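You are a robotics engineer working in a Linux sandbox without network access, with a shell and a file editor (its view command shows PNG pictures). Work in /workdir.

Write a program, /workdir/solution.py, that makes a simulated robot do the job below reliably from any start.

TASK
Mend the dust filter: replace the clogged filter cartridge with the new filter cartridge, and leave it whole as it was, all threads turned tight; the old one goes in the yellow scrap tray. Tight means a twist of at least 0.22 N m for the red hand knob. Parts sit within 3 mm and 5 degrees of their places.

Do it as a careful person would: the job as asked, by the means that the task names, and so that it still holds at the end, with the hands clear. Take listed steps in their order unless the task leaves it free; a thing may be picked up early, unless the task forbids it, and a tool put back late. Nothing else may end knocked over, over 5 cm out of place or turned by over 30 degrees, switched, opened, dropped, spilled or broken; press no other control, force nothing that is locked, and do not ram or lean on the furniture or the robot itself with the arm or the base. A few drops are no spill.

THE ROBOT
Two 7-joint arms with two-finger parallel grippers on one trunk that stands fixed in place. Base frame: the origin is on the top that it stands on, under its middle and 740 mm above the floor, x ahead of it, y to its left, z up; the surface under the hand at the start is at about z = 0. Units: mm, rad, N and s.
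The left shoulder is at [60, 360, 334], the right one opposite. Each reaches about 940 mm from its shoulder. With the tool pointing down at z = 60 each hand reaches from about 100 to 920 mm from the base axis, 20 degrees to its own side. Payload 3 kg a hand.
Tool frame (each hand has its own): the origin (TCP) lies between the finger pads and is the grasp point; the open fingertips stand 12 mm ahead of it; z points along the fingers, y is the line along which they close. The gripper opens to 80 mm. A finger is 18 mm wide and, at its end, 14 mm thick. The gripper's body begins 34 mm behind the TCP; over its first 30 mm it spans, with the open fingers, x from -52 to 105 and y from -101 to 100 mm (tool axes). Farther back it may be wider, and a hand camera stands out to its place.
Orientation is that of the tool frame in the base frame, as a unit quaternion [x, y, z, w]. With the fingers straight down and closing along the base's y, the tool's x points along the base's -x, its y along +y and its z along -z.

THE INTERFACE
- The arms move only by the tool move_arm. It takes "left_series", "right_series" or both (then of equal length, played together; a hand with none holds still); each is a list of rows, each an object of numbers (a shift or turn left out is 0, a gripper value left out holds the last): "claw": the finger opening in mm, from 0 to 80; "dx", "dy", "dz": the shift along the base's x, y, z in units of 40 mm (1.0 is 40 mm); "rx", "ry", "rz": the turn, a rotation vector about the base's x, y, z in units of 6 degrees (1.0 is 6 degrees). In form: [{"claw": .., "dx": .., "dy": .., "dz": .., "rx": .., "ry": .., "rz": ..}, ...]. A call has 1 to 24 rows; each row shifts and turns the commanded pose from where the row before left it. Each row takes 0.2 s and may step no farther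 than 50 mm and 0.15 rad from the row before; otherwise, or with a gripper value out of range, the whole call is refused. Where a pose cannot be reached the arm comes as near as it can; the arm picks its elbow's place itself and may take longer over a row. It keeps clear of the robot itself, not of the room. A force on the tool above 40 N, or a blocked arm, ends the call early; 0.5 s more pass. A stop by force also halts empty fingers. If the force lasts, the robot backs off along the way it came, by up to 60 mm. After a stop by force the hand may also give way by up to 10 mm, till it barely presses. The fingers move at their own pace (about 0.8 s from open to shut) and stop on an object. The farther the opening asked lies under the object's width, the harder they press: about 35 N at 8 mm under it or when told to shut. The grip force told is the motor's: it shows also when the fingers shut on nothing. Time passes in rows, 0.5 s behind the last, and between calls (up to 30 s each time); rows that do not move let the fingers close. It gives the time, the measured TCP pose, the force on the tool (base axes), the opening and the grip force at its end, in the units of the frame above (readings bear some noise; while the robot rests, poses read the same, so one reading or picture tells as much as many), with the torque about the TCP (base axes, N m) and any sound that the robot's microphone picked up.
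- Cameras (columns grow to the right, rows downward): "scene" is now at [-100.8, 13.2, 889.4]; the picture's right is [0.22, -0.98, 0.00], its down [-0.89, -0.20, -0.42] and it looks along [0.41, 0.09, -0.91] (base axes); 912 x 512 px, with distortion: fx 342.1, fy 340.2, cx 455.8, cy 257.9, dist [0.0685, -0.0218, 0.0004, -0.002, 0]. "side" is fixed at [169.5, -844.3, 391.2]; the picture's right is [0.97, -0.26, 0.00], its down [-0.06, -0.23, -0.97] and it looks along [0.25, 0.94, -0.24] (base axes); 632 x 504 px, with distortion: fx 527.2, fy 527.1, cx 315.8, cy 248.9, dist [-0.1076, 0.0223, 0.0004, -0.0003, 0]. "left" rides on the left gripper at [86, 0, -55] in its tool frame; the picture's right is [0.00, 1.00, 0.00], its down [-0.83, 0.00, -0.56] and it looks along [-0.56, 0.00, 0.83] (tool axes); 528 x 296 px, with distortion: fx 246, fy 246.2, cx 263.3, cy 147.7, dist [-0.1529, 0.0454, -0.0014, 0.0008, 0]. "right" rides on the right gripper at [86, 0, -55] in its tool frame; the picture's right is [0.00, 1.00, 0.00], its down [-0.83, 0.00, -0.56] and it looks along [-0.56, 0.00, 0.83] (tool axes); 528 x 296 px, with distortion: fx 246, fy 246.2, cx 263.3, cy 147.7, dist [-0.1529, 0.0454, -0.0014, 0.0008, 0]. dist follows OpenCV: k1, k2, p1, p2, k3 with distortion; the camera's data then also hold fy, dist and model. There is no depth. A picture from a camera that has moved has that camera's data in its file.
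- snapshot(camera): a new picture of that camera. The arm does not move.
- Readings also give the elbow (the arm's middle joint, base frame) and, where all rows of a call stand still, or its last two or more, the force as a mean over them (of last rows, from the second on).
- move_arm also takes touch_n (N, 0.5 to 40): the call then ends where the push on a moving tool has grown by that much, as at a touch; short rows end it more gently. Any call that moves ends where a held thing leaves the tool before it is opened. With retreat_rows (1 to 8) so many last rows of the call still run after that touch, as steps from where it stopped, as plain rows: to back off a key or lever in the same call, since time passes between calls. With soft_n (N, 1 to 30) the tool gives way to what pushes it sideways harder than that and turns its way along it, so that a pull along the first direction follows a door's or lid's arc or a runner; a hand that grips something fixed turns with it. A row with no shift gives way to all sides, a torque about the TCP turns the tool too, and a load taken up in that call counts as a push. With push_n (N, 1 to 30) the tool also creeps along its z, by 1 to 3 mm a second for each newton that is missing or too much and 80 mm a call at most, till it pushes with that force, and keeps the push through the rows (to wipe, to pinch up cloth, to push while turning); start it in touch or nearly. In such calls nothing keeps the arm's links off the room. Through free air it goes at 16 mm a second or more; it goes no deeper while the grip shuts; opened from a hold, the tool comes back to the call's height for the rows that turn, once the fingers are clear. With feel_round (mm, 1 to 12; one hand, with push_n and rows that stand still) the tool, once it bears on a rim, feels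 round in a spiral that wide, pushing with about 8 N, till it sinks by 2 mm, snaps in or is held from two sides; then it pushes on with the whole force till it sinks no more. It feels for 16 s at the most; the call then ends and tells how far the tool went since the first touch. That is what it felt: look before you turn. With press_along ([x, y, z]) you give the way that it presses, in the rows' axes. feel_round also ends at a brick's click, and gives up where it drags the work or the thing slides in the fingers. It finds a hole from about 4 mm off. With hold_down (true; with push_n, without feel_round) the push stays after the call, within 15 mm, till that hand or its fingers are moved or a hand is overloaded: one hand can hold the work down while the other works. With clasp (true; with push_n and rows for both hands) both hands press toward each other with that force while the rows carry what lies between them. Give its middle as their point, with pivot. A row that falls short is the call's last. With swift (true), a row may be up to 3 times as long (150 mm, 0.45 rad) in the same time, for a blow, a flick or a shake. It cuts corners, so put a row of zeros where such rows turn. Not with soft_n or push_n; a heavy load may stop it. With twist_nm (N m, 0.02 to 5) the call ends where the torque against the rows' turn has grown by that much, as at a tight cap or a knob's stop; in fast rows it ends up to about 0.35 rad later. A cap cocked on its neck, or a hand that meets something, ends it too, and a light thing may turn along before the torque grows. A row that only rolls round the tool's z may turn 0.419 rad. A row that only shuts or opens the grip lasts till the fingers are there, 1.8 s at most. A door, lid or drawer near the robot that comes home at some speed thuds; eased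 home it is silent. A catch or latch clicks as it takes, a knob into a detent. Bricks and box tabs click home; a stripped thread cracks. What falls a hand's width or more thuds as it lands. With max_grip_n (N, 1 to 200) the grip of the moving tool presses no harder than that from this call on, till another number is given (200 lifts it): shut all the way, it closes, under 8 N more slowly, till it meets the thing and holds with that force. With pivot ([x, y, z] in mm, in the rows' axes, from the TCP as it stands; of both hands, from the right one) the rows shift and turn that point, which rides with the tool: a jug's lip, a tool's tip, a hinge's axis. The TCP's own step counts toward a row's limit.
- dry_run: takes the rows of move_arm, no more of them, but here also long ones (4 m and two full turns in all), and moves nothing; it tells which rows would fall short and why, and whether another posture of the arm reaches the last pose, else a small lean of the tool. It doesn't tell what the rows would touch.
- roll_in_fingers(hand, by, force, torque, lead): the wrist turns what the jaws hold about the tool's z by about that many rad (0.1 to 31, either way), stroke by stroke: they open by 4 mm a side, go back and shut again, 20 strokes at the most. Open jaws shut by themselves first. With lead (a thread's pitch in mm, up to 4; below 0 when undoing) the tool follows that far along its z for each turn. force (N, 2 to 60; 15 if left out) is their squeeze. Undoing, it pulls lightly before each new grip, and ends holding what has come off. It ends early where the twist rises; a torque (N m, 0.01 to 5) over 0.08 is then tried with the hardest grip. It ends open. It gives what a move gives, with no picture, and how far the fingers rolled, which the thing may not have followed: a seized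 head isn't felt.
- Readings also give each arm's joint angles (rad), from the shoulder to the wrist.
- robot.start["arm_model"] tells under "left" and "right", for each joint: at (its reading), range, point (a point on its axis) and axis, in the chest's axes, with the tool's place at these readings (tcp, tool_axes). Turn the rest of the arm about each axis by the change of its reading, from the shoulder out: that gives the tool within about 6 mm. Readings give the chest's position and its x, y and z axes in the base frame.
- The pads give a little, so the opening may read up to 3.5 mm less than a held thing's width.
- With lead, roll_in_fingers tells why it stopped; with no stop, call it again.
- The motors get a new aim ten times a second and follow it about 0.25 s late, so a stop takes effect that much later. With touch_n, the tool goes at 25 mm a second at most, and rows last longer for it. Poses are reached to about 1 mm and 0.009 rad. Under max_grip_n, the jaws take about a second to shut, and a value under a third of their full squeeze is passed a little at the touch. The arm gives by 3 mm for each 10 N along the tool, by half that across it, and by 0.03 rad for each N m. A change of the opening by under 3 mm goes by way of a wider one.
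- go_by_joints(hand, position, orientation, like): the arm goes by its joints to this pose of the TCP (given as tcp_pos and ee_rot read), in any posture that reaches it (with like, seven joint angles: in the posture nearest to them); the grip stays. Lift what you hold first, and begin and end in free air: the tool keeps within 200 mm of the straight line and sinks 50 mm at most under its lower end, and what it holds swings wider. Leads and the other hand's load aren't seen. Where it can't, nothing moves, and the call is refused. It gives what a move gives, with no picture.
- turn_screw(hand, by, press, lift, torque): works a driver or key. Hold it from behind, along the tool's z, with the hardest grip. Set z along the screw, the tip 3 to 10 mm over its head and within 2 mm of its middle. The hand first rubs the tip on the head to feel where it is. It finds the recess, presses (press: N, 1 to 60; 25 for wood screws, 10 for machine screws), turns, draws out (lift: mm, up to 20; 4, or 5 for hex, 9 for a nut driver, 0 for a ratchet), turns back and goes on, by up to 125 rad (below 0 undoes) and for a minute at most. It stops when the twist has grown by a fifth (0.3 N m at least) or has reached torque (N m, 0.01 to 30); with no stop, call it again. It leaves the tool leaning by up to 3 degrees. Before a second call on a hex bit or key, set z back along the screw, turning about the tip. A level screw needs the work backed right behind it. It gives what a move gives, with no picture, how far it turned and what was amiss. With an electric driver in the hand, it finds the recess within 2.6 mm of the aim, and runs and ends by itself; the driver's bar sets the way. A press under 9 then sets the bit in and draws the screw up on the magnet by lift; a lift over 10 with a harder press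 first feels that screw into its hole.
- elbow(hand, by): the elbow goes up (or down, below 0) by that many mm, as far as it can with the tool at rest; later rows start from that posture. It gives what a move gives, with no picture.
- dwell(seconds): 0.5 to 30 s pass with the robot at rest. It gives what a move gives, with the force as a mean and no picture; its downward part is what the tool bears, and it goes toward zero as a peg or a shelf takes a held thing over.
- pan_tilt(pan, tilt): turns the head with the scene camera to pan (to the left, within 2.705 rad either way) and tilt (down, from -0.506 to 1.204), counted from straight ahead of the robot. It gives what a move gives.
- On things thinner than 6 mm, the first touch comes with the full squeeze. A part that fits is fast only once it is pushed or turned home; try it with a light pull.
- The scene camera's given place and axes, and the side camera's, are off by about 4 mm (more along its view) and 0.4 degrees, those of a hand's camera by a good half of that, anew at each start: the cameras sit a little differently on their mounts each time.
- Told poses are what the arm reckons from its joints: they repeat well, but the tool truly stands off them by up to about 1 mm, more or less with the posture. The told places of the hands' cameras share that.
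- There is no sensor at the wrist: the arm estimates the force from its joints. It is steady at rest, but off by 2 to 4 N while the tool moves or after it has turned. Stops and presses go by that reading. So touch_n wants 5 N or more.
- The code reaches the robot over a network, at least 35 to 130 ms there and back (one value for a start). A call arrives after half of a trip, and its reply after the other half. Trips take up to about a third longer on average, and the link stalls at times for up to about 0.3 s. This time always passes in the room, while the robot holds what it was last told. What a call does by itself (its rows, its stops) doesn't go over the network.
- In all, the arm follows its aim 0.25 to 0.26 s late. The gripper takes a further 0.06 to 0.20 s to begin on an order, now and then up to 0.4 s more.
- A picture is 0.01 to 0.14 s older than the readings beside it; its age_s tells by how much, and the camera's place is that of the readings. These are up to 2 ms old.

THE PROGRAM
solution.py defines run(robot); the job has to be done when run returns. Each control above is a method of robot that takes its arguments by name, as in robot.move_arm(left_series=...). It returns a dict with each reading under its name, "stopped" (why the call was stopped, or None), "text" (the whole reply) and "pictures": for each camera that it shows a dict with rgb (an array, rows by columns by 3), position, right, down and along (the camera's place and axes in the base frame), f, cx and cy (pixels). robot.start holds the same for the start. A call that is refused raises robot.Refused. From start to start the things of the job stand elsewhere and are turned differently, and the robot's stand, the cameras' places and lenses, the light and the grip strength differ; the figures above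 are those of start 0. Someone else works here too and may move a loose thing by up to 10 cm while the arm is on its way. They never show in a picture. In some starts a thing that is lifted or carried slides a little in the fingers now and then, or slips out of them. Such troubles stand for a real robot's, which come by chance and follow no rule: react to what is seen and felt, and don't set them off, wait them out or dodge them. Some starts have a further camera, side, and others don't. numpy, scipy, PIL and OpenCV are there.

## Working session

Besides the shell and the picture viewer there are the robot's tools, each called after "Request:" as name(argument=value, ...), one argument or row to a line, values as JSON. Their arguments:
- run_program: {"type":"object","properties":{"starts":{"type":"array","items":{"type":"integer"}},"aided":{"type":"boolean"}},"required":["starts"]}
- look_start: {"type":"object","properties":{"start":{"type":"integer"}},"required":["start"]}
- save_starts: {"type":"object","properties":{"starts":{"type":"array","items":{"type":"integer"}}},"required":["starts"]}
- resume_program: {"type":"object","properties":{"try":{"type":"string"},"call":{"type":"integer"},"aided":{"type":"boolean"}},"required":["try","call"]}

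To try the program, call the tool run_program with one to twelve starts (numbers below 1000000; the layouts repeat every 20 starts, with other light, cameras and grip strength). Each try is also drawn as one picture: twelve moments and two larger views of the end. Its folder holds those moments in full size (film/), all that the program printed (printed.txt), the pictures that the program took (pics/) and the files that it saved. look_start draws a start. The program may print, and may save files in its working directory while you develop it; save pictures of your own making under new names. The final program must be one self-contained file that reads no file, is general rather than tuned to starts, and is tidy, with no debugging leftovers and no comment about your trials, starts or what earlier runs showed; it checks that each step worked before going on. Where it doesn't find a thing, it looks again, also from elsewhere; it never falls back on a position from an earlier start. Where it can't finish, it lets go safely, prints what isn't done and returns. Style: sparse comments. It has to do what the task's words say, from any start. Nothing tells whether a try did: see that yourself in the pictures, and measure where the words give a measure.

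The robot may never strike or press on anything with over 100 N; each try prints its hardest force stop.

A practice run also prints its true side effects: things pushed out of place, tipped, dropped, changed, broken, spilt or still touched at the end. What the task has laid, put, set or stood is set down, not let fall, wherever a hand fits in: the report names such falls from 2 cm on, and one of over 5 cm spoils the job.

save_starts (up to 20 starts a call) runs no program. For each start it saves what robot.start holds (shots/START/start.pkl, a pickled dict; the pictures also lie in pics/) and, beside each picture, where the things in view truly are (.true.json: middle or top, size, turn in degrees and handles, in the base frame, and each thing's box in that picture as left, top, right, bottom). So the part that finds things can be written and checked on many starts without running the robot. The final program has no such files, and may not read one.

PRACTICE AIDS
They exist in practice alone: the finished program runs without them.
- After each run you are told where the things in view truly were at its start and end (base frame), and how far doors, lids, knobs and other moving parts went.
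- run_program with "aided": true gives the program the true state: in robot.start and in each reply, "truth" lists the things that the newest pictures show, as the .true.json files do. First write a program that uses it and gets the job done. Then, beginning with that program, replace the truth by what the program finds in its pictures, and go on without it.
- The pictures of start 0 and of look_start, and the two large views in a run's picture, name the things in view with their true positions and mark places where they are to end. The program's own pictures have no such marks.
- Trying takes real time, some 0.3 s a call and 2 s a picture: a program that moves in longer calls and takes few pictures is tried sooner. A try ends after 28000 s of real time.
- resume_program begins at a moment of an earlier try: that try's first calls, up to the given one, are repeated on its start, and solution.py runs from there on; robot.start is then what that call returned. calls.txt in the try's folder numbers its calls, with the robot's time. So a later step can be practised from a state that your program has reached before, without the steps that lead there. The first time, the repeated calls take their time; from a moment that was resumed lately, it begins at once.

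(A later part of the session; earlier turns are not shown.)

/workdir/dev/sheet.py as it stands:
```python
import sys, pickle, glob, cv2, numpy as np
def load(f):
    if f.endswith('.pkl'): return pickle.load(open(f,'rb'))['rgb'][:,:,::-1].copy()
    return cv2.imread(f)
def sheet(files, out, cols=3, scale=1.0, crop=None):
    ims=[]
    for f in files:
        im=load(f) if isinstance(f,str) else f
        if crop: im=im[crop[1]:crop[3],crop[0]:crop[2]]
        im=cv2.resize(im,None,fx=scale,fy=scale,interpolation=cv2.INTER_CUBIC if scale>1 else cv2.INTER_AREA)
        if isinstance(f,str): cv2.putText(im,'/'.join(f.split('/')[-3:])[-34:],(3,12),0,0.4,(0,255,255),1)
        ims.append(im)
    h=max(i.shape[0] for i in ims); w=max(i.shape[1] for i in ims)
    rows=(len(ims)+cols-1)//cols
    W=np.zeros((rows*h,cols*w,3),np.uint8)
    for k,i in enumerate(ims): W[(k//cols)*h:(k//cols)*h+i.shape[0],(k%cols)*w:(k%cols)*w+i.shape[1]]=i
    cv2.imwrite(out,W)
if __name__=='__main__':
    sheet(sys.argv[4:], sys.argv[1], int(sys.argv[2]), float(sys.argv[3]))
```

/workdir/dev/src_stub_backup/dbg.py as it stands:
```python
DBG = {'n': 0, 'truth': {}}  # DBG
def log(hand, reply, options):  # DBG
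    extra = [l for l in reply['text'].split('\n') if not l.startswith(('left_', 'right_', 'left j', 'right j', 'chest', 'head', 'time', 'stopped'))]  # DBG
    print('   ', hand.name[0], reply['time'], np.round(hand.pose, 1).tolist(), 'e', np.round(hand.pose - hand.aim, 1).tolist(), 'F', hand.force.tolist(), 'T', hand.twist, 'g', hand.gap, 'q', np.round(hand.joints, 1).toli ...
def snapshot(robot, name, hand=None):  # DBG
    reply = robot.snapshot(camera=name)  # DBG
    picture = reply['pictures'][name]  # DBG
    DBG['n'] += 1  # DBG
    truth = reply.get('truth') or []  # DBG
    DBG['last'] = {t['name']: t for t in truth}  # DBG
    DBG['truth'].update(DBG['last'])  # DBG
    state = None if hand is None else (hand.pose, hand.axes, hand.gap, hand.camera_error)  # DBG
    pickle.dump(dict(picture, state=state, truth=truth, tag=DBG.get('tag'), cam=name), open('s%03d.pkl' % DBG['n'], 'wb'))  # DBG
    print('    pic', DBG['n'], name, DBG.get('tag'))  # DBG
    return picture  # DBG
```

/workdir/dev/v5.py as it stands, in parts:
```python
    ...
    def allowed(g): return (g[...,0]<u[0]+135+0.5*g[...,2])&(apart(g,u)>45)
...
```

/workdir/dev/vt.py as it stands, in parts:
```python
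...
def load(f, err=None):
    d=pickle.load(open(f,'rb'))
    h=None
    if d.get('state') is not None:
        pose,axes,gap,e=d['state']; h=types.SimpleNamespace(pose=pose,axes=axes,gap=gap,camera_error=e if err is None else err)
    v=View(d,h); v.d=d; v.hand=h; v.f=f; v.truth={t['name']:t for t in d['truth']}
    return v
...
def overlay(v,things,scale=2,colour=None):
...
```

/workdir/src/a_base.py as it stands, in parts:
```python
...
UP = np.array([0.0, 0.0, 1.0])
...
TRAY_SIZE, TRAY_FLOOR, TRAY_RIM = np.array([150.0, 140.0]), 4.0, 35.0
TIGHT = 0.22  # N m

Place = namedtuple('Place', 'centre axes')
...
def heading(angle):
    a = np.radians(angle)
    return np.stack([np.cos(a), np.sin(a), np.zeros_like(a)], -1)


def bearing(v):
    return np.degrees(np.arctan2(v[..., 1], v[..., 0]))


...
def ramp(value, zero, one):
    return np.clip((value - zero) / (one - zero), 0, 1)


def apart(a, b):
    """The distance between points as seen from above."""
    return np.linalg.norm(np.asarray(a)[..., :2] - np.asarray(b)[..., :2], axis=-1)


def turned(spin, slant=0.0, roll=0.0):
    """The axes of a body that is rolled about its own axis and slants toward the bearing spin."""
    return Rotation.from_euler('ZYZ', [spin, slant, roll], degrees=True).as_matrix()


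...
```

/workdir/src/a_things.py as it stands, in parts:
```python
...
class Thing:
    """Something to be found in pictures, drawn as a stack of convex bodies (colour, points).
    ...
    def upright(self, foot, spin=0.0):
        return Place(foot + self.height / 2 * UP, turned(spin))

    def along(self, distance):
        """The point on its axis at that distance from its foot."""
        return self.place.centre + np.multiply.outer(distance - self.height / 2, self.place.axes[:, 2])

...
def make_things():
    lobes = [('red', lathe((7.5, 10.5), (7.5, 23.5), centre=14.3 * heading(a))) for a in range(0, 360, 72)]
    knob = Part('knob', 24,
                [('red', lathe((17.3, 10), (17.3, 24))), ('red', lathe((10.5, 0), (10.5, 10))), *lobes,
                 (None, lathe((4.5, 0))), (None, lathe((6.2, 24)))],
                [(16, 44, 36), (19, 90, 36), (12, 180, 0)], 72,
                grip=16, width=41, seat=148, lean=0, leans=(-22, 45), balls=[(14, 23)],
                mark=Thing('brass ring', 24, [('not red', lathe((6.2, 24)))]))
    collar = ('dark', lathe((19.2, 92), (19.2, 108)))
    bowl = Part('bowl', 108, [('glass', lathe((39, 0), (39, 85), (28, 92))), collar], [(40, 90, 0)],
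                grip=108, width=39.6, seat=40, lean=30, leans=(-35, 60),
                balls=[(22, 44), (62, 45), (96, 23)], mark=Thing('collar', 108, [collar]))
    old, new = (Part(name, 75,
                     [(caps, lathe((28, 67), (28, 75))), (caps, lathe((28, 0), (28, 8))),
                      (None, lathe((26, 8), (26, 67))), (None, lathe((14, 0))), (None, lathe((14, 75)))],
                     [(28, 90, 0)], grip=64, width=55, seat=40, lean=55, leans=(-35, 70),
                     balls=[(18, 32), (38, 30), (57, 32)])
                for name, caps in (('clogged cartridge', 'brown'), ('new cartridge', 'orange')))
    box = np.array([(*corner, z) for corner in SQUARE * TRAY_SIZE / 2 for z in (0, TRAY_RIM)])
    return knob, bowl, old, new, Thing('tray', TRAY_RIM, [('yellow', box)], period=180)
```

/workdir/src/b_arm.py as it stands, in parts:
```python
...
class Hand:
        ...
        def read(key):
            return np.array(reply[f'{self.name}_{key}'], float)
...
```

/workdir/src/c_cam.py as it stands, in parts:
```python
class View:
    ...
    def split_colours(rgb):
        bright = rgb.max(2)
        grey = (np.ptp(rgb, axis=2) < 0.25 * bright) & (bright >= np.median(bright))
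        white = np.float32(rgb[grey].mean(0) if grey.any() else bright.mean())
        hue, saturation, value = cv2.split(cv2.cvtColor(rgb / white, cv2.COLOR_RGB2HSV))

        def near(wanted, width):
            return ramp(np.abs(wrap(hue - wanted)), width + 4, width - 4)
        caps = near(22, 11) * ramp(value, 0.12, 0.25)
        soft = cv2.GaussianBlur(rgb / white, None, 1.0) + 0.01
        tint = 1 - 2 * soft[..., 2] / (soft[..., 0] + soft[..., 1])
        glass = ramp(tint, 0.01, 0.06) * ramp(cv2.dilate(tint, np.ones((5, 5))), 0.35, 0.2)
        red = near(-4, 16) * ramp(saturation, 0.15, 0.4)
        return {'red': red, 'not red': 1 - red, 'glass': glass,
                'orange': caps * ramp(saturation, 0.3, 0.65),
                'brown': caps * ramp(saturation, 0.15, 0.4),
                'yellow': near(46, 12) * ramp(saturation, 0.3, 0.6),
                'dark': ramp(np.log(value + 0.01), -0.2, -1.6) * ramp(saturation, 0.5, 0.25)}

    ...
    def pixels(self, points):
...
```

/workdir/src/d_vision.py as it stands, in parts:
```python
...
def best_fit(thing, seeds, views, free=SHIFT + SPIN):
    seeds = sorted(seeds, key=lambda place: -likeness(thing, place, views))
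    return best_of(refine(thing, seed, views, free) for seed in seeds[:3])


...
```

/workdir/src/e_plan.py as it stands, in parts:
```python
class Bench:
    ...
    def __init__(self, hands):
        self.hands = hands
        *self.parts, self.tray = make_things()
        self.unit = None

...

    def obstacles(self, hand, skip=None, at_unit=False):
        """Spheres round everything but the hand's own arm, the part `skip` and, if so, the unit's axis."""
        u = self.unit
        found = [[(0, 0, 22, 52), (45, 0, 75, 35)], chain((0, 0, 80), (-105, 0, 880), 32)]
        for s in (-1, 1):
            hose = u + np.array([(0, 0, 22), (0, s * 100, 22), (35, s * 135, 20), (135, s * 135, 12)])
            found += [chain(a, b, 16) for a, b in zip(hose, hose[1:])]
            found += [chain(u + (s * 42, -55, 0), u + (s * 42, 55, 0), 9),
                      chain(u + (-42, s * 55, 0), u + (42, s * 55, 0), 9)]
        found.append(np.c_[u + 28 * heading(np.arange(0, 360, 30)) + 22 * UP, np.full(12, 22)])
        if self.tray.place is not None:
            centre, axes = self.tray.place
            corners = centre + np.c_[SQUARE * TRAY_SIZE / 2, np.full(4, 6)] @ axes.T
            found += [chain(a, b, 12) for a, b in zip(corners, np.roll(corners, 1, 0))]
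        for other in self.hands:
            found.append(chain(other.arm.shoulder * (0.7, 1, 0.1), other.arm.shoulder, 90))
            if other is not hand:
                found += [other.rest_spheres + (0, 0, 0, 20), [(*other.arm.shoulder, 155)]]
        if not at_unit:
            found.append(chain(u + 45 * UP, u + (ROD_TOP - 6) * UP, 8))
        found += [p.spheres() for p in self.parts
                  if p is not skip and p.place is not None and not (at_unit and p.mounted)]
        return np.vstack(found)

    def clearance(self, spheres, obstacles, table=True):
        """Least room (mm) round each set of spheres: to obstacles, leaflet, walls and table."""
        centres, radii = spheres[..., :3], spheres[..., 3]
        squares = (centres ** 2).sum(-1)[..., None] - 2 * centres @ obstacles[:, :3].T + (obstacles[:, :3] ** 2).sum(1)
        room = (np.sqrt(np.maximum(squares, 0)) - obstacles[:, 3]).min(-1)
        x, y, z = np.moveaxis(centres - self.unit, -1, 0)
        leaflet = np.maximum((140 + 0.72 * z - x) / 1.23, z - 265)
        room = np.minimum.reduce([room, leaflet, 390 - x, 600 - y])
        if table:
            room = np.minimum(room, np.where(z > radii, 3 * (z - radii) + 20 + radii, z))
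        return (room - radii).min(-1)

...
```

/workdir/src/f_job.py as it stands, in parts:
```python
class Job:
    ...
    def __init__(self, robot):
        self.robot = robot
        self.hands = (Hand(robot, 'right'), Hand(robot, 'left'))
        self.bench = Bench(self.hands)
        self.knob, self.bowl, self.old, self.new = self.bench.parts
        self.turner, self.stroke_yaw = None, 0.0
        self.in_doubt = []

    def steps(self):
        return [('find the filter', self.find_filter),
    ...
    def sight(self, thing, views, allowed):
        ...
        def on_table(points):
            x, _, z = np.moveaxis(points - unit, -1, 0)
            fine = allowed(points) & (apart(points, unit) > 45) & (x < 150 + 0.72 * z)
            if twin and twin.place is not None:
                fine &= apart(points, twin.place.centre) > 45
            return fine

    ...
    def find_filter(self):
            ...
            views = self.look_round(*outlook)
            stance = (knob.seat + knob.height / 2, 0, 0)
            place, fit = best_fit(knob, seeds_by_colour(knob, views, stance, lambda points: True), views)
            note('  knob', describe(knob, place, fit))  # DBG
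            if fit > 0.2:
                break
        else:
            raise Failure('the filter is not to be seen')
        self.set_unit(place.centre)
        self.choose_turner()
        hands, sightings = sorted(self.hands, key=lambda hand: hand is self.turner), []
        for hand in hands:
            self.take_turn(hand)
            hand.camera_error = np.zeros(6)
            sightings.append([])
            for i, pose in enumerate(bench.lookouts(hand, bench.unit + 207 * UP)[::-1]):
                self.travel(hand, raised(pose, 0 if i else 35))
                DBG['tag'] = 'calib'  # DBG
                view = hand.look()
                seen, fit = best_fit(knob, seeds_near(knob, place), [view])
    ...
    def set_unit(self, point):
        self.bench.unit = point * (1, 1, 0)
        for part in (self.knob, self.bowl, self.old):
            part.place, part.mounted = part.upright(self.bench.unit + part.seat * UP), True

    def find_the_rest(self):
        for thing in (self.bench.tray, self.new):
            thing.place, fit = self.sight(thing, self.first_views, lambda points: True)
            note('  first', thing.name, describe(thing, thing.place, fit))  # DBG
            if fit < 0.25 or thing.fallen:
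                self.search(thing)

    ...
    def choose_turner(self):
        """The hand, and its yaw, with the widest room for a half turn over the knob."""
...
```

```bash
cd /workdir; sed -n 330,800p src/f_job.py; cat src/dbg.py; cat dev/build.py; cat dev/lg.sh
```

```text
            lookout[:3] -= 25 * tool_axes(pose)[:, 2]
            self.travel(hand, lookout)
            before = part.place
            DBG['tag'] = 'approach ' + part.name  # DBG
            self.locate(part, hand.look())
            turn = bearing((part.place.axes @ before.axes.T)[:, 0])
            if apart(part.place.centre, before.centre) < 12 and not (part.fallen and abs(turn) > 15):
                pose[:3] += part.place.centre - before.centre
                if part.fallen or part is self.knob:
                    pose[3] += wrap(turn, 36)
                return hand, pose, rest
        raise Retry(f'the {part.name} keeps moving')

    def grasp(self, part, hand, pose):
        hand.go(at_height(pose, hand.aim[2]), claw=part.opening)
        if not hand.feel(pose, 10):
            raise Retry(f'the fingers met something on the way to the {part.name}')
        hand.settle(pose)
        hand.grip(0, max_grip_n=200)
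        if abs(hand.gap - part.width) > 5:
            raise Retry(f'the fingers missed the {part.name}')

    def carry(self, hand, end):
        """Lift the load and bring it over the end pose."""
        way = self.bench.route(hand, hand.aim, end)
        hand.go(way[0], step=18)
        hand.load.mounted = False
        inject(self, hand, way)  # DBG
        hand.go(*way[1:])

    def release(self, hand, foot_height):
        part = hand.load
        seen = hand.from_tool(hand.held_at)
        part.place = part.upright(np.r_[seen.centre[:2], foot_height], bearing(seen.axes[:, 0]))
        hand.grip(part.opening)
        hand.go(raised(hand.aim, 45), step=20)

    def put_down(self, hand, end, floor=0.0):
        part = hand.load
        self.carry(hand, end)
        if hand.aim[2] > end[2] + 46:
            hand.go(raised(end, 45), step=20)
        hand.feel(at_height(end, max(end[2] - 10, hand.lowest(end[4]))), 8, 13)
        note('  down', part.name, round(hand.pose[2] - end[2], 1))  # DBG
        if hand.pose[2] > end[2] + 22:
            raise Retry(f'something is under the {part.name}')
        self.release(hand, floor)

    def set_aside(self, part):
        """Stand the part on a free spot of the table."""
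        hand, pose, lean = self.approach(part, lambda: (self.righting_grasp if part.fallen else self.any_grasp)(part))
        end = self.parking(part, hand, lean, pose, pose[3])
        self.grasp(part, hand, pose)
        hand.take(part)
        self.put_down(hand, end)

    def fetch(self, part, foot, hands, end_yaw=None):
        """Take the part up so that it can be stood with its foot there; returns the hand and the end pose."""
        def plan():
            return self.plan(part, foot, hands, end_yaw)

        if part.fallen or not (part.mounted or plan()):
            self.set_aside(part)
        if not plan():
            loose = [p for p in self.bench.parts if not (p is part or p.mounted or self.bench.in_tray(p.place.centre))]
            self.set_aside(min(loose, key=lambda p: apart(p.place.centre, self.bench.unit), default=part))
        hand, pose, end = self.approach(part, plan)
        self.grasp(part, hand, pose)
        hand.take(part)
        return hand, end

    def see_load(self, hand):
        """Where in the tool's axes the camera finds the load's centre, or None."""
        part = hand.load
        DBG['tag'] = 'held ' + part.name  # DBG
        place, fit = refine(part.mark if part is self.bowl else part, hand.from_tool(hand.held_at),
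                            [hand.look()], SHIFT + HEIGHT, 2.0)
        note('  load', part.name, describe(part, place, fit), np.round(hand.to_tool(place).centre - hand.held_at.centre, 1))  # DBG
        return hand.to_tool(place).centre if fit > 0.25 else None

    def has_slid(self, hand, first):
        now = self.see_load(hand)
        if first is None or now is None:
            return True
        ray = unit_vector(first + (hand.load.grip - hand.load.height / 2) * UP @ hand.axes - Hand.CAMERA)
        return abs((now - first) @ ray) > 5 or np.linalg.norm(np.cross(now - first, ray)) > 2

    def thread_on(self, part, rest, end_yaw=None):
        """Fetch the part and lower it over the rod till its foot rests at that height; returns the hand."""
        hands = self.hands if part is self.new else [self.turner]
        hand, end = self.fetch(part, self.bench.unit + rest * UP, hands, end_yaw)
        first = self.see_load(hand)
        self.carry(hand, end)
        if self.has_slid(hand, first):
            raise Retry(f'the {part.name} slid in the fingers')
        hand.settle(at_height(end, hand.aim[2]))
        aim = at_height(hand.aim, end[2] - 5)
        aim = spoil(self, part, aim)  # DBG
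        hand.feel(aim, 10, 7)
        note('  seat', part.name, round(hand.pose[2] - end[2], 1))  # DBG
        if hand.pose[2] > end[2] + 3 and not self.has_slid(hand, first):
            hand.play([{}] * 2, push_n=10, feel_round=5, press_along=[0, 0, -1])
            hand.aim_here()
            hand.feel(at_height(hand.aim, end[2] - 5), 10, 7)
            note('  felt round', part.name, np.round(hand.pose - end, 1))  # DBG
        if hand.pose[2] > end[2] + 3:
            raise Retry(f'the {part.name} did not go home')
        return hand

    def take_bowl_off(self):
        if self.bowl.mounted:
            self.set_aside(self.bowl)

    def scrap_old(self):
        old, bench = self.old, self.bench
        try:
            hand, end = self.fetch(old, bench.tray.along(TRAY_FLOOR), self.hands)
        except Failure:
            if bench.in_tray(old.place.centre, -20):
                return
            raise
        self.in_doubt.append(bench.tray)
        self.put_down(hand, end, TRAY_FLOOR)
        DBG['tag'] = 'released ' + old.name  # DBG
        view = hand.look()
        self.locate(old, view)
        bench.tray.place, fit = refine(bench.tray, bench.tray.place, [view], SHIFT + SPIN)
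        note('  tray', describe(bench.tray, bench.tray.place, fit))  # DBG
        if fit < 0.3 or not bench.in_tray(old.place.centre, -25):
            raise Retry('the clogged cartridge is not in the tray')

    def fit(self, part):
        hand = self.thread_on(part, part.seat)
        self.release(hand, part.seat)
        part.place, part.mounted = part.upright(self.bench.unit + part.seat * UP), True
        DBG['tag'] = 'released ' + part.name  # DBG
        seen, fit = refine(part.mark or part, part.place, [hand.look()], SHIFT + HEIGHT, 2.0)
        note('  seated', part.name, describe(part, seen, fit))  # DBG
        if fit < 0.25 or np.linalg.norm(seen.centre - part.place.centre) > 8:
            raise Retry(f'the {part.name} does not sit as it should')

    # The knob

    def choose_turner(self):
        """The hand, and its yaw, with the widest room for a half turn over the knob."""
        best = 0
        for hand in self.hands:
            obstacles = self.bench.obstacles(hand, None, True)
            poses, score = self.bench.rate(hand, self.knob.along(self.knob.grip), 0, obstacles)
            good = poses[score > 0.3, 3]
            if len(good) and np.ptp(good) > max(best + 30, 215):
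                best, self.turner, self.stroke_yaw = np.ptp(good), hand, (good.min() + good.max()) / 2 - 90
        if self.turner is None:
            raise Failure('no hand can turn the knob')

    def see_knob(self):
        """Measure the knob on the rod; returns how far it is above its seat."""
        knob = self.knob
        seeds = [knob.upright(self.bench.unit + (knob.seat + lift) * UP, spin)
                 for lift in range(0, 13, 3) for spin in knob.spins]
        DBG['tag'] = 'stroke knob'  # DBG
        place, fit = best_fit(knob, seeds, [self.turner.look()], HEIGHT + SPIN)
        note('  knob', describe(knob, place, fit))  # DBG
        if fit < 0.35:
            raise Retry('the knob is not on the rod')
        knob.place = place
        return knob.along(0)[2] - knob.seat

    def knob_grip(self, yaw, askew=0):
        """The pose near this yaw that takes the knob on the rod by two lobes, or that much askew."""
        return np.r_[self.knob.along(self.knob.grip), yaw + wrap(self.knob.spin + askew - yaw, 36), 0]

    def reach_knob(self, yaw):
        knob, hand = self.knob, self.turner
        self.in_doubt = [knob]
        self.take_turn(hand)
        self.travel(hand, np.r_[self.bench.unit + 207 * UP, yaw, 0])
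        self.see_knob()
        self.grasp(knob, hand, self.knob_grip(yaw))

    def take_knob_off(self):
        knob, hand = self.knob, self.turner
        if not knob.mounted:
            return
        if knob.fallen:
            return self.set_aside(knob)
        self.reach_knob(self.stroke_yaw)
        for _ in range(24):
            top, before = hand.aim + (0, 0, PITCH / 2, 180, 0), hand.pose[2]
            if not hand.move(top, raised(top, 4)) or hand.gap < 10:
                raise Retry('the knob was lost while undoing it')
            if hand.pose[2] > before + 3:
                knob.place = knob.upright(hand.pose[:3] - knob.grip * UP, hand.pose[3])
                hand.take(knob)
                return self.put_down(hand, self.parking(knob, hand, 0, self.bench.unit, hand.pose[3] - 90))
            back = top - (0, 0, 0, 180, 0)
            if not hand.play(hand.rows(top) + [{'claw': float(knob.opening)}] + hand.rows(back) + [{'claw': 0.0}]):
                raise Retry('the fingers caught on the knob')
        raise Failure('the knob does not come off')

    def put_knob_on(self):
        knob, hand, yaw = self.knob, self.turner, self.stroke_yaw + 180
        if knob.mounted and not knob.fallen:
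            self.reach_knob(yaw)
        else:
            self.thread_on(knob, THREAD_TOP, [yaw])
            knob.place, knob.mounted = knob.upright(self.bench.unit + THREAD_TOP * UP), True
        hand.grip(knob.opening)
        heights = [self.see_knob()]
        while len(heights) < 7 or heights[-7] - heights[-1] > 1.2 or heights[-1] < 2.5 and len(heights) < 30:
            lag = self.turn_knob_down(yaw)
            heights.append(self.see_knob())
            lag = wrap(knob.spin - lag, 72)
            note('  stroke', len(heights) - 1, round(heights[-1], 1), 'lag', round(lag))  # DBG
            if abs(lag) > 12 and heights[-1] < 2.5 and self.tighten(yaw):
                return
        self.back_off()
        self.take_knob_off()
        raise Retry('the knob did not run down its thread')

    def turn_knob_down(self, yaw):
        """Half a turn in a grip that slips at the seat; returns the spin that the knob has if it followed."""
        knob, hand = self.knob, self.turner
        pose = self.knob_grip(yaw)
        hand.go(pose)
        hand.grip(0, max_grip_n=12)
        before = hand.pose[3]
        hand.move(pose - (0, 0, 1.4, 180, 0), touch_n=18)
        spin = knob.spin + hand.pose[3] - before
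        hand.grip(knob.opening)
        hand.go(raised(pose, -PITCH / 2))
        return spin

    def tighten(self, yaw):
        """Turn the seated knob on in the firmest grip. True if it then bore well over the twist asked for."""
        knob, hand = self.knob, self.turner
        pose = self.knob_grip(yaw - 10, 18)
        hand.go(pose + (0, 0, 0, 8, 0), pose)
        idle = hand.twist
        hand.grip(0, max_grip_n=200)
        for _ in range(12):
            if not hand.move(hand.aim - (0, 0, 0, 2, 0), still=2) or hand.twist - idle > 2.2 * TIGHT:
                break
        held = hand.twist
        hand.grip(knob.opening)
        twist = held - max(hand.twist, idle)
        note('  tighten', held, idle, hand.twist)  # DBG
        hand.go(self.knob_grip(yaw))
        if self.see_knob() > 2.5 or twist < 1.6 * TIGHT:
            return False
        print(f'The knob is tight: it bore {twist:.2f} N m.')
        return True


def run(robot):
    job = Job(robot)
    steps = job.steps()
    for index, (name, step) in enumerate(steps):
        note('STEP', name, max(hand.time for hand in job.hands))  # DBG
        try:
            job.persist(step)
        except Failure as trouble:
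            job.give_up()
            print(f'Stopped: {trouble}. Not done: ' + '; '.join(name for name, _ in steps[index:]) + '.')
            return
        except Exception:  # DBG
            print(traceback.format_exc()); return  # DBG
    print('The filter is mended.')
    print(max(hand.time for hand in job.hands))  # DBG
DBG = {'n': 0, 'truth': {}, 'last': {}, 'log': open('log.txt', 'w', buffering=1)}  # DBG
NAMES = {'knob': 'red hand knob', 'bowl': 'filter bowl', 'clogged cartridge': 'clogged filter cartridge', 'new cartridge': 'new filter cartridge', 'tray': 'yellow scrap tray'}
def note(*what):  # DBG
    print(*what, file=DBG['log'])
def describe(thing, place, fit):
    if place is None: return 'none'
    s = '%s slant %d spin %d fit %.2f' % (np.round(place.centre, 1).tolist(), slant_of(place.axes[:, 2]), bearing(place.axes[:, 0]), fit)
    t = DBG['last'].get(NAMES[thing.name]) or DBG['truth'].get(NAMES[thing.name])
    if t:
        c = np.array(t['centre'], float); c[2] = np.mean(t['foot_top_z'])
        if thing.name == 'knob' and t['tilt'] < 8: c += heading(t['yaw'] + 180.)
        s += ' ERR %s tilt %d dspin %d' % (np.round(place.centre - c, 1).tolist(), t['tilt'], wrap(bearing(place.axes[:, 0]) - t['yaw'], 72))
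    return s
def log(hand, reply, options):  # DBG
    extra = [l for l in reply['text'].split('\n') if not l.startswith(('left_', 'right_', 'left j', 'right j', 'chest', 'head', 'time', 'stopped', 'stops so far'))]  # DBG
    note('   ', hand.name[0], reply['time'], np.round(hand.pose, 1).tolist(), 'e', np.round(hand.pose - hand.aim, 1).tolist(), 'F', hand.force.tolist(), 'T', hand.twist, 'g', hand.gap, 'q', np.round(hand.joints, 1).tolist(), options or '', (reply['stopped'] or '')[:90], extra or '')  # DBG
def snapshot(robot, name, hand=None):  # DBG
    reply = robot.snapshot(camera=name)  # DBG
    picture = reply['pictures'][name]  # DBG
    DBG['n'] += 1  # DBG
    truth = reply.get('truth') or []  # DBG
    DBG['last'] = {t['name']: t for t in truth}  # DBG
    DBG['truth'].update(DBG['last'])  # DBG
    state = None if hand is None else (hand.pose, hand.axes, hand.gap, hand.camera_error)  # DBG
    pickle.dump(dict(picture, state=state, truth=truth, tag=DBG.get('tag'), cam=name), open('s%03d.pkl' % DBG['n'], 'wb'))  # DBG
    note('    pic', DBG['n'], name, DBG.get('tag'))  # DBG
    return picture  # DBG
def inject(job, hand, way): pass
def spoil(job, part, aim): return aim
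import sys,glob,re
mode=sys.argv[1] if len(sys.argv)>1 else 'dev'
out=sys.argv[2] if len(sys.argv)>2 else '/workdir/solution.py'
fs=sorted(f for f in glob.glob('/workdir/src/[a-z]_*.py'))
if mode!='final': fs.append('/workdir/src/dbg.py')
if mode=='stub': fs.append('/workdir/src/stub.py')
fs+=sys.argv[3:]
L=[]
for f in fs:
    for l in open(f):
        s=l.rstrip('\n')
        if mode=='final':
            if s.endswith('# DBG'): continue
            if s.endswith('# DBGAS'): s=re.sub(r' as \w+:  # DBGAS',':',s)
            s=s.replace('  # FINAL','')
        elif s.endswith('# FINAL'): continue
        L.append(s)
open(out,'w').write('\n'.join(L).rstrip()+'\n')
#!/bin/bash
# brief log: lg.sh rundir
grep -v "^    [rl] [0-9]\|^    pic" $1/log.txt | cut -c1-${2:-170}
```

```bash
cd /workdir; ls runs | tail -8; ls runs/021_start1 | head -80; cat dev/vt.py; cat shots/1/pics/000_scene.true.json | head -60
```

```text
020_start30
020_start31
020_start33
020_start34
020_start38
021_start1
021_start30
021_start31
calls.txt
film
film.png
log.txt
pics
printed.txt
s001.pkl
s002.pkl
s003.pkl
s004.pkl
s005.pkl
s006.pkl
s007.pkl
s008.pkl
s009.pkl
s010.pkl
s011.pkl
s012.pkl
s013.pkl
s014.pkl
s015.pkl
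s016.pkl
s017.pkl
s018.pkl
s019.pkl
s020.pkl
s021.pkl
s022.pkl
s023.pkl
s024.pkl
s025.pkl
s026.pkl
s027.pkl
s028.pkl
s029.pkl
s030.pkl
s031.pkl
s032.pkl
s033.pkl
solution.py
"""offline vision helpers"""
import sys, glob, pickle, subprocess, types, time
import numpy as np, cv2
src=''.join(open(f).read() for f in sorted(glob.glob('/workdir/src/[a-e]_*.py')))
exec(compile(src,'src','exec'))
from sheet import sheet
NAMES = {'knob': 'red hand knob', 'bowl': 'filter bowl', 'clogged cartridge': 'clogged filter cartridge', 'new cartridge': 'new filter cartridge','tray':'yellow scrap tray'}
def load(f, err=None):
    d=pickle.load(open(f,'rb'))
    h=None
    if d.get('state') is not None:
        pose,axes,gap,e=d['state']; h=types.SimpleNamespace(pose=pose,axes=axes,gap=gap,camera_error=e if err is None else err)
    v=View(d,h); v.d=d; v.hand=h; v.f=f; v.truth={t['name']:t for t in d['truth']}
    return v
def tpose(v,thing):
    t=v.truth.get(NAMES[thing.name])
    if t is None: return None
    c=np.array(t['centre'],float); c[2]=np.mean(t['foot_top_z'])
    if thing.name=='knob' and t['tilt']<8: c+=1.0*heading(t['yaw']+180.)
    return np.r_[c,t['yaw'],t['tilt'],0]
def overlay(v,things,scale=2,colour=None):
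    im=v.d['rgb'][:,:,::-1].copy()
    if colour: im=np.dstack([(v.shades[colour]*255).astype(np.uint8)]*3)
    im=(im*(0.6+0.4*v.open[...,None])).astype(np.uint8)
    im=cv2.resize(im,None,fx=scale,fy=scale,interpolation=cv2.INTER_CUBIC)
    for thing,pose in things:
        axes=body_axes(pose); px=(v.pixels(pose[:3]+thing.points@axes.T)+0.5)*scale-0.5
        drawn=np.zeros(im.shape[:2],np.float32)
        for i in np.argsort(-np.abs(thing.levels-(v.origin-pose[:3])@axes[:,2])): fill(drawn,px[thing.cuts[i]:thing.cuts[i+1]],thing.colours[i]==thing.colours[0])
        cs,_=cv2.findContours(drawn.astype(np.uint8),cv2.RETR_LIST,cv2.CHAIN_APPROX_NONE)
        cv2.drawContours(im,cs,-1,(0,255,0),1)
    cv2.putText(im,v.f[-22:],(3,12),0,0.4,(0,255,255),1)
    return im
def runs(pat='0[12][09]_*'): return [r for r in sorted(glob.glob('/workdir/runs/'+pat)) if '010_' not in r]
knob,bowl,old,new,tray=make_things()
BY={t.name:t for t in (knob,bowl,old,new,tray)}
{"time_s": 0.0, "things": [{"name": "new filter cartridge", "centre": [278.0, -199.0, 38.0], "size": [56.0, 56.0, 75.0], "yaw": 142.0, "tilt": 0, "foot_top_z": [0.0, 75.0], "box": [497, 364, 530, 414]}, {"name": "filter bowl", "centre": [327.0, -88.0, 94.0], "size": [80.0, 80.0, 108.0], "yaw": -90.0, "tilt": 0, "foot_top_z": [40.0, 148.0], "box": [486, 293, 530, 352]}, {"name": "red hand knob", "centre": [327.0, -89.0, 160.0], "size": [40.0, 43.0, 24.0], "yaw": -90.0, "tilt": 0, "foot_top_z": [148.0, 172.0], "box": [498, 282, 522, 303]}, {"name": "clogged filter cartridge", "centre": [327.0, -88.0, 78.0], "size": [56.0, 56.0, 75.0], "yaw": -90.0, "tilt": 0, "foot_top_z": [40.0, 115.0], "box": [492, 304, 523, 348]}, {"name": "tray", "top": [180.0, 151.0, 4.0], "size": [144.0, 134.0], "yaw": -62.0}, {"name": "leaflet", "centre":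 [600.0, -138.0, 133.0], "size": [420.0, 193.0, 265.0], "yaw": -94.0, "tilt": 0, "foot_top_z": [0.0, 265.0], "box": [543, 158, 765, 417]}]}
```

View /workdir/start0/pics/000_side.png

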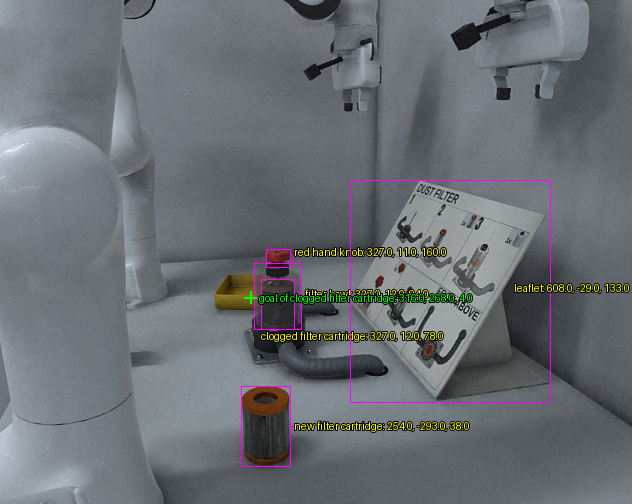

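```bash
cd /workdir/dev; python3 - <<'E'
import re
s=open('vt.py').read()
s=s.replace('''    return np.r_[c,t['yaw'],t['tilt'],0]''','''    return Place(c,turned(t['yaw'],t['tilt']))''')
s=s.replace('''        axes=body_axes(pose); px=(v.pixels(pose[:3]+thing.points@axes.T)+0.5)*scale-0.5''','''        axes=pose.axes; px=(v.pixels(pose.centre+thing.points@axes.T)+0.5)*scale-0.5''')
s=s.replace('(v.origin-pose[:3])@axes','(v.origin-pose.centre)@axes')
s=s.replace("knob,bowl,old,new,tray=make_things()","knob,bowl,old,new,tray=make_things()[:5]")
open('vt.py','w').write(s)
E
cat sheet.py | head -20; ls -d ../runs/*/ | awk -F/ '{print $3}' | grep "^02\|^019" | tr '\n' ' '
cat > v9.py <<'E'
from vt import *
ims=[]
for r in sorted(glob.glob('/workdir/runs/02[01]_*'))[-6:]:
    fs=sorted(glob.glob(r+'/s*.pkl'))
    vs=[load(f) for f in fs[:3]]
    print(r,[v.d['tag'] for v in vs],[v.d['cam'] for v in vs])
    for v in vs[:2]:
        ims.append(overlay(v,[],1)); 
    ims.append(overlay(vs[0],[],1,'glass'))
rows=[np.hstack([cv2.resize(i,(528,296)) for i in ims[k:k+3]]) for k in range(0,len(ims),3)]
cv2.imwrite('/workdir/v/a.png',np.vstack(rows[-4:]))
E
python3 v9.py
```

```text
import sys, pickle, glob, cv2, numpy as np
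def load(f):
    if f.endswith('.pkl'): return pickle.load(open(f,'rb'))['rgb'][:,:,::-1].copy()
    return cv2.imread(f)
def sheet(files, out, cols=3, scale=1.0, crop=None):
    ims=[]
    for f in files:
        im=load(f) if isinstance(f,str) else f
        if crop: im=im[crop[1]:crop[3],crop[0]:crop[2]]
        im=cv2.resize(im,None,fx=scale,fy=scale,interpolation=cv2.INTER_CUBIC if scale>1 else cv2.INTER_AREA)
        if isinstance(f,str): cv2.putText(im,'/'.join(f.split('/')[-3:])[-34:],(3,12),0,0.4,(0,255,255),1)
        ims.append(im)
    h=max(i.shape[0] for i in ims); w=max(i.shape[1] for i in ims)
    rows=(len(ims)+cols-1)//cols
    W=np.zeros((rows*h,cols*w,3),np.uint8)
    for k,i in enumerate(ims): W[(k//cols)*h:(k//cols)*h+i.shape[0],(k%cols)*w:(k%cols)*w+i.shape[1]]=i
    cv2.imwrite(out,W)
if __name__=='__main__':
    sheet(sys.argv[4:], sys.argv[1], int(sys.argv[2]), float(sys.argv[3]))
019_start1 019_start10 019_start12 019_start3 020_start20 020_start22 020_start24 020_start25 020_start27 020_start28 020_start29 020_start30 020_start31 020_start33 020_start34 020_start38 021_start1 021_start30 021_start31 /workdir/runs/020_start33 ['survey', 'survey', 'survey'] ['right', 'left', 'scene']
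/workdir/runs/020_start34 ['survey', 'survey', 'survey'] ['right', 'left', 'scene']
/workdir/runs/020_start38 ['survey', 'survey', 'survey'] ['right', 'left', 'scene']
/workdir/runs/021_start1 ['survey', 'survey', 'calib'] ['left', 'right', 'left']
/workdir/runs/021_start30 ['survey', 'survey', 'calib'] ['right', 'left', 'left']
/workdir/runs/021_start31 ['survey', 'survey', 'calib'] ['left', 'right', 'left']
```

View /workdir/v/a.png

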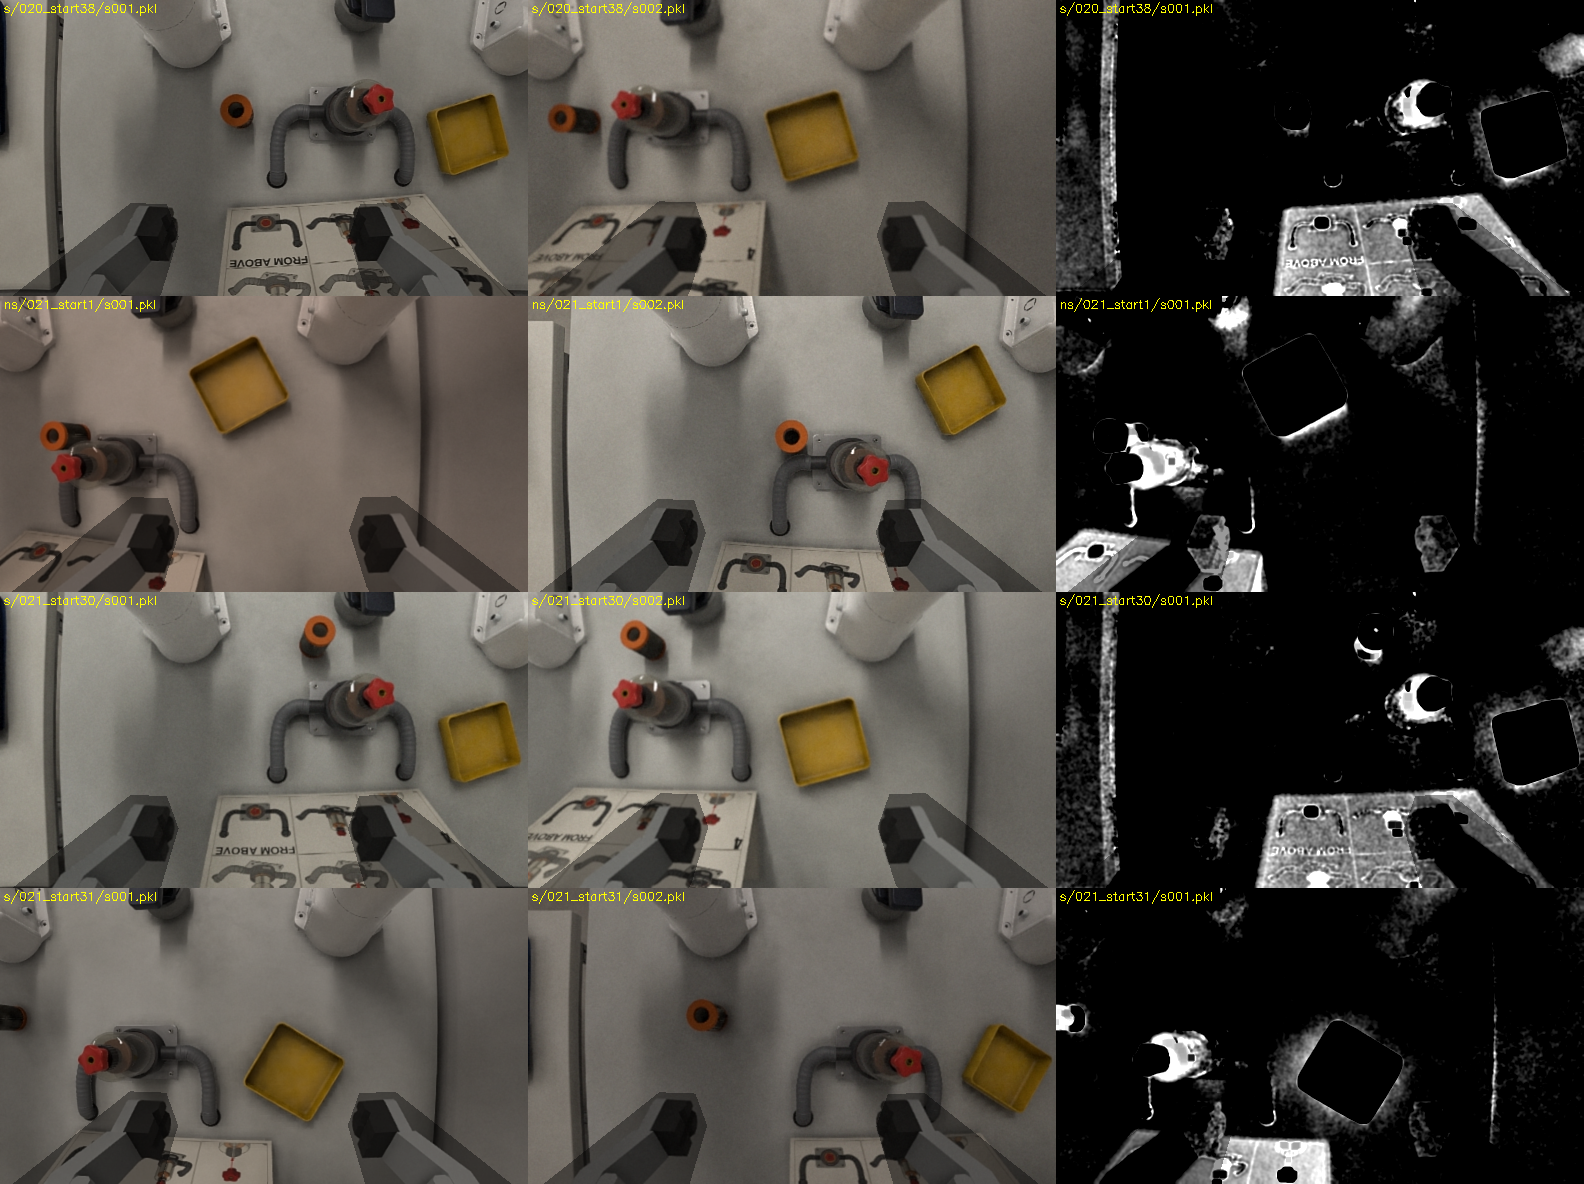

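```bash
cd /workdir/dev; cat > v10.py <<'E'
from vt import *
import time
strip=np.array([(0.72*z,y,z) for y in (-210,210) for z in (0,60)])
leaf=Thing('leaflet',60,[('glass',strip)])
for r in sorted(glob.glob('/workdir/runs/02[01]_*')):
    fs=sorted(glob.glob(r+'/s*.pkl'))
    vs=[load(f) for f in fs[:2]]
    tr={}
    for v in vs: tr.update(v.truth)
    if 'leaflet' not in tr: print(r,'no truth'); continue
    u=np.array(tr['filter bowl']['centre'])*(1,1,0)
    t=tr['leaflet']; foot=np.array(t['centre'])*(1,1,0)-96.5*heading(t['yaw']+90.)
    t0=time.time()
    seeds=[leaf.upright(u+(x,y,0)) for x in range(140,241,15) for y in range(-160,161,40)]
    p,fit=best_fit(leaf,seeds,vs)
    print(r[-12:],np.round(foot-u)[:2],t['yaw']+90,'err',np.round(p.centre-foot,1)[:2],round(bearing(p.axes[:,0])-t['yaw']-90,1),round(fit,2),round(time.time()-t0,1))
E
python3 v10.py
```

```text
/workdir/runs/020_start20 no truth
/020_start22 [ 164. -125.] 3.0 err [ 1.7 -0.3] -0.0 0.25 0.1
/020_start24 [177. 105.] -3.0 err [ 5.6 -1.7] 0.6 0.25 0.2
/020_start25 [ 154. -109.] -1.0 err [11.6 -6.8] -0.8 0.17 0.1
/020_start27 [173.  20.] 3.0 err [ 0.2 56. ] -0.6 0.18 0.2
/020_start28 [184.  55.] 1.0 err [  6.1 -12.2] 1.3 0.17 0.1
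/020_start29 [165. -42.] -8.0 err [6.9 2.7] 0.2 0.21 0.2
/020_start30 [172. -44.] 1.0 err [3.2 4.9] -0.2 0.23 0.1
/workdir/runs/020_start31 no truth
/020_start33 [191.  10.] 1.0 err [1.8 0.9] -0.4 0.26 0.2
/020_start34 [176. -26.] 1.0 err [ 6.  25.6] -0.1 0.19 0.1
/020_start38 [180. -24.] 3.0 err [-2.3 26.2] -0.3 0.12 0.1
s/021_start1 [177. -43.] -4.0 err [  -2.9 -113.5] -0.1 0.16 0.2
/021_start30 [172. -44.] 1.0 err [3.3 4.8] -0.2 0.23 0.1
/021_start31 [177.  49.] -1.0 err [ 4.8 -6.6] -0.7 0.21 0.1
```

```bash
cd /workdir/dev; cat > v10.py <<'E'
from vt import *
import time
R=[]
for r in sorted(glob.glob('/workdir/runs/02[01]_*')):
    fs=sorted(glob.glob(r+'/s*.pkl'))
    vs=[load(f) for f in fs[:2]]
    tr={}
    for f in fs[:8]: tr.update({t['name']:t for t in pickle.load(open(f,'rb'))['truth']})
    if 'leaflet' not in tr: continue
    R.append((r,vs,tr))
for H,W in ((60,210),(120,210),(160,210)):
  strip=np.array([(0.72*z,y,z) for y in (-W,W) for z in (0,H)])
  leaf=Thing('leaflet',H,[('glass',strip)])
  out=[]
  for r,vs,tr in R:
    u=np.array(tr['filter bowl']['centre'])*(1,1,0)
    t=tr['leaflet']; foot=np.array(t['centre'])*(1,1,0)-96.5*heading(t['yaw']+90.)
    t0=time.time()
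    seeds=[leaf.upright(u+(x,y,0),s) for x in range(140,221,12) for y in range(-160,161,20) for s in (-5,0,5)]
    p,fit=best_fit(leaf,seeds,vs)
    out.append([*((p.centre-foot)@turned(t['yaw']+90.))[:2],bearing(p.axes[:,0])-t['yaw']-90,fit*100,time.time()-t0])
  print(H,W); print(np.round(np.array(out).T,0).astype(int))
E
python3 v10.py
```

```text
60 210
[[  6   2   6  12   2   8   6   3   3  21   7   1   7   3   5]
 [  0 -11  -2  -7  -6  87   3   5   2   4 -29   5   3   4  -7]
 [ -2   0   1  -1   0   0   0   0  -2  -8   0  -1  -1   0  -1]
 [ 25  26  25  17  24  17  21  23  21  19  20  19  20  23  21]
 [  0   0   0   0   0   0   0   0   0   0   0   0   0   0   0]]
120 210
[[   6    2    6   10    2    4    5    3    1    2    0    3    6    2
     4]
 [  -1  -12    1   27   -6   10    3    4   -5    1 -112    4   -1    4
     2]
 [  -2    0    1   -1    0    1    0    0   -2   -1    0   -1   -1    0
     0]
 [  38   27   36   31   36   32   28   20   33   43   30   18   33   20
    36]
 [   0    0    0    0    0    0    0    0    0    0    0    0    0    0
     0]]
160 210
[[   6    2    6   11    2    4    5    0    1    2    7    2    6   -1
     5]
 [  -1  -12    0   28   -5    8    2 -116   -5    1   -5    4   -1 -115
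     1]
 [  -2    0    1   -1    0    1    0   -1   -2   -1    0   -1   -1   -1
     0]
 [  32   32   36   27   39   28   32   28   28   43   32   25   33   28
    30]
 [   0    0    1    0    1    0    1    0    0    1    1    0    1    0
     0]]
```

```bash
cd /workdir; python3 - <<'E'
import re
def sub(f,a,b,n=1):
    s=open(f).read(); assert s.count(a)>=1,(f,a); open(f,'w').write(s.replace(a,b) if n==0 else s.replace(a,b,n))
sub('src/a_base.py',"TIGHT = 0.22","LEAFLET_HEIGHT, LEAFLET_SLOPE = 265.0, 0.72\nTIGHT = 0.22")
sub('src/a_things.py',"""    return knob, bowl, old, new, Thing('tray', TRAY_RIM, [('yellow', box)], period=180)
""","""    strip = np.array([(LEAFLET_SLOPE * z + 4, y, z) for y in (-210, 210) for z in (0, 120)])
    return (knob, bowl, old, new, Thing('tray', TRAY_RIM, [('yellow', box)], period=180),
            Thing('leaflet', 120, [('cream', strip)]))
""")
sub('src/a_things.py',"('glass', lathe","('cream', lathe")
sub('src/c_cam.py',"glass = ramp(tint","cream = ramp(tint")
sub('src/c_cam.py',"'glass': glass","'cream': cream")
sub('src/e_plan.py',"*self.parts, self.tray = make_things()","*self.parts, self.tray, self.leaflet = make_things()")
sub('src/e_plan.py',"""    def obstacles(self""","""    def before_leaflet(self, points):
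        \"\"\"How far the points are in front of the leaflet's face, or above its top.\"\"\"
        x, _, z = np.moveaxis((points - self.leaflet.along(0)) @ self.leaflet.place.axes, -1, 0)
        return np.maximum((LEAFLET_SLOPE * z - x - 2) / math.hypot(1, LEAFLET_SLOPE), z - LEAFLET_HEIGHT)

    def obstacles(self""")
sub('src/e_plan.py',"""        leaflet = np.maximum((140 + 0.72 * z - x) / 1.23, z - 265)
        room = np.minimum.reduce([room, leaflet, 390 - x, 600 - y])
""","""        room = np.minimum.reduce([room, self.before_leaflet(centres), 390 - x, 600 - y])
""")
sub('src/f_job.py',"""            x, _, z = np.moveaxis(points - unit, -1, 0)
            fine = allowed(points) & (apart(points, unit) > 45) & (x < 150 + 0.72 * z)
""","""            fine = allowed(points) & (apart(points, unit) > 45) & (self.bench.before_leaflet(points) > 5)
""")
sub('src/f_job.py',"""        self.set_unit(place.centre)
        self.choose_turner()
""","""        self.set_unit(place.centre)
        self.find_leaflet(views)
        self.choose_turner()
""")
sub('src/f_job.py',"""    def find_the_rest(self):
""","""    def find_leaflet(self, views):
        \"\"\"Find the leaflet's foot; if it doesn't show, keep out of all that lies behind the hoses.\"\"\"
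        leaflet, unit = self.bench.leaflet, self.bench.unit
        seeds = [leaflet.upright(unit + (x, y, 0), spin)
                 for x in range(140, 240, 12) for y in range(-160, 161, 20) for spin in (-5, 0, 5)]
        place, fit = best_fit(leaflet, seeds, views)
        leaflet.place = place if fit > 0.14 else leaflet.upright(unit + (140, 0, 0))
        note('  leaflet', np.round(place.centre - unit), round(leaflet.spin), round(fit, 2))  # DBG

    def find_the_rest(self):
""")
sub('src/f_job.py',"""        self.in_doubt = []

    def steps""","""        self.in_doubt, self.first_views = [], []

    def steps""")
E
cat > dev/tp.py <<'E'
"""offline planning helpers"""
import sys, glob, pickle, json, types, time
import numpy as np
src=''.join(open(f).read() for f in sorted(glob.glob('/workdir/src/[a-f]_*.py')))
exec(compile(src,'src','exec'))
VERB=[False]
def note(*a):
    if VERB[0]: print(*a)
def describe(*a): return ''
DBG={}
def make(s):
    st=pickle.load(open(f'/workdir/shots/{s}/start.pkl','rb'))
    tr={}
    for f in glob.glob(f'/workdir/shots/{s}/pics/*.true.json'): tr.update({t['name']:t for t in json.load(open(f))['things']})
    job=Job(types.SimpleNamespace(start=st))
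    b=job.bench
    job.set_unit(np.array(tr['filter bowl']['centre'],float))
    t=tr.get('leaflet')
    b.leaflet.place=b.leaflet.upright(np.array(t['centre'])*(1,1,0)-96.5*heading(t['yaw']+90.),t['yaw']+90.) if t else b.leaflet.upright(b.unit+(170,0,0))
    t=tr.get('tray') or tr['yellow scrap tray']
    b.tray.place=b.tray.upright(np.array(t.get('top',t.get('centre')),float)*(1,1,0),t['yaw'])
    job.new.place=job.new.upright(np.array(tr['new filter cartridge']['centre'],float)*(1,1,0))
    job.choose_turner()
    return job
E
cat > dev/p1.py <<'E'
from tp import *
from multiprocessing import Pool
import cv2
def one(s):
    job=make(s); b=job.bench; rng=np.random.default_rng(s); out=[]
    k=job.knob; k.mounted=False
    obs=b.obstacles(job.hands[0],k)
    while len(out)<60:
        p=b.unit+np.r_[rng.uniform(-220,200),rng.uniform(-220,220),0]
        z,sl,ro=k.stances[rng.integers(4)]
        k.place=Place(p+z*UP,turned(rng.uniform(0,360),sl,ro))
        if b.clearance(np.array([[*k.place.centre,21]]),obs,table=False)<-2 or b.before_leaflet(p)<15: continue
        g=(job.righting_grasp if k.fallen else job.any_grasp)(k)
        out.append((s,*(p-b.unit)[:2],p[0],p[1],sl,g is not None))
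    return out
if __name__=='__main__':
    with Pool(8) as P: R=np.array(sum(P.map(one,range(20)),[]),float)
    np.save('/tmp/p1.npy',R)
    for sl in (0,44,90,180): print(sl,R[R[:,5]==sl,6].mean())
    im=np.full((900,1800,3),255,np.uint8)
    for s,x,y,X,Y,sl,ok in R:
        c=(0,160,0) if ok else {0:(0,0,255),44:(255,0,0),90:(255,0,255),180:(0,0,0)}[int(sl)]
        cv2.circle(im,(int(450-2*y),int(450-2*x)),2 if ok else 5,c,-1)
        cv2.circle(im,(int(1350-1.3*Y),int(800-1.3*X)),2 if ok else 5,c,-1)
    cv2.imwrite('/workdir/v/a.png',cv2.resize(im,None,fx=.6,fy=.6,interpolation=cv2.INTER_AREA))
E
cd dev; nproc; time OMP_NUM_THREADS=1 OPENBLAS_NUM_THREADS=1 python3 p1.py
```

```text
2
0 0.7403846153846154
44 0.535593220338983
90 0.6013071895424836
180 0.8571428571428571
real	1m0.870s
user	1m56.923s
sys	0m3.135s
```

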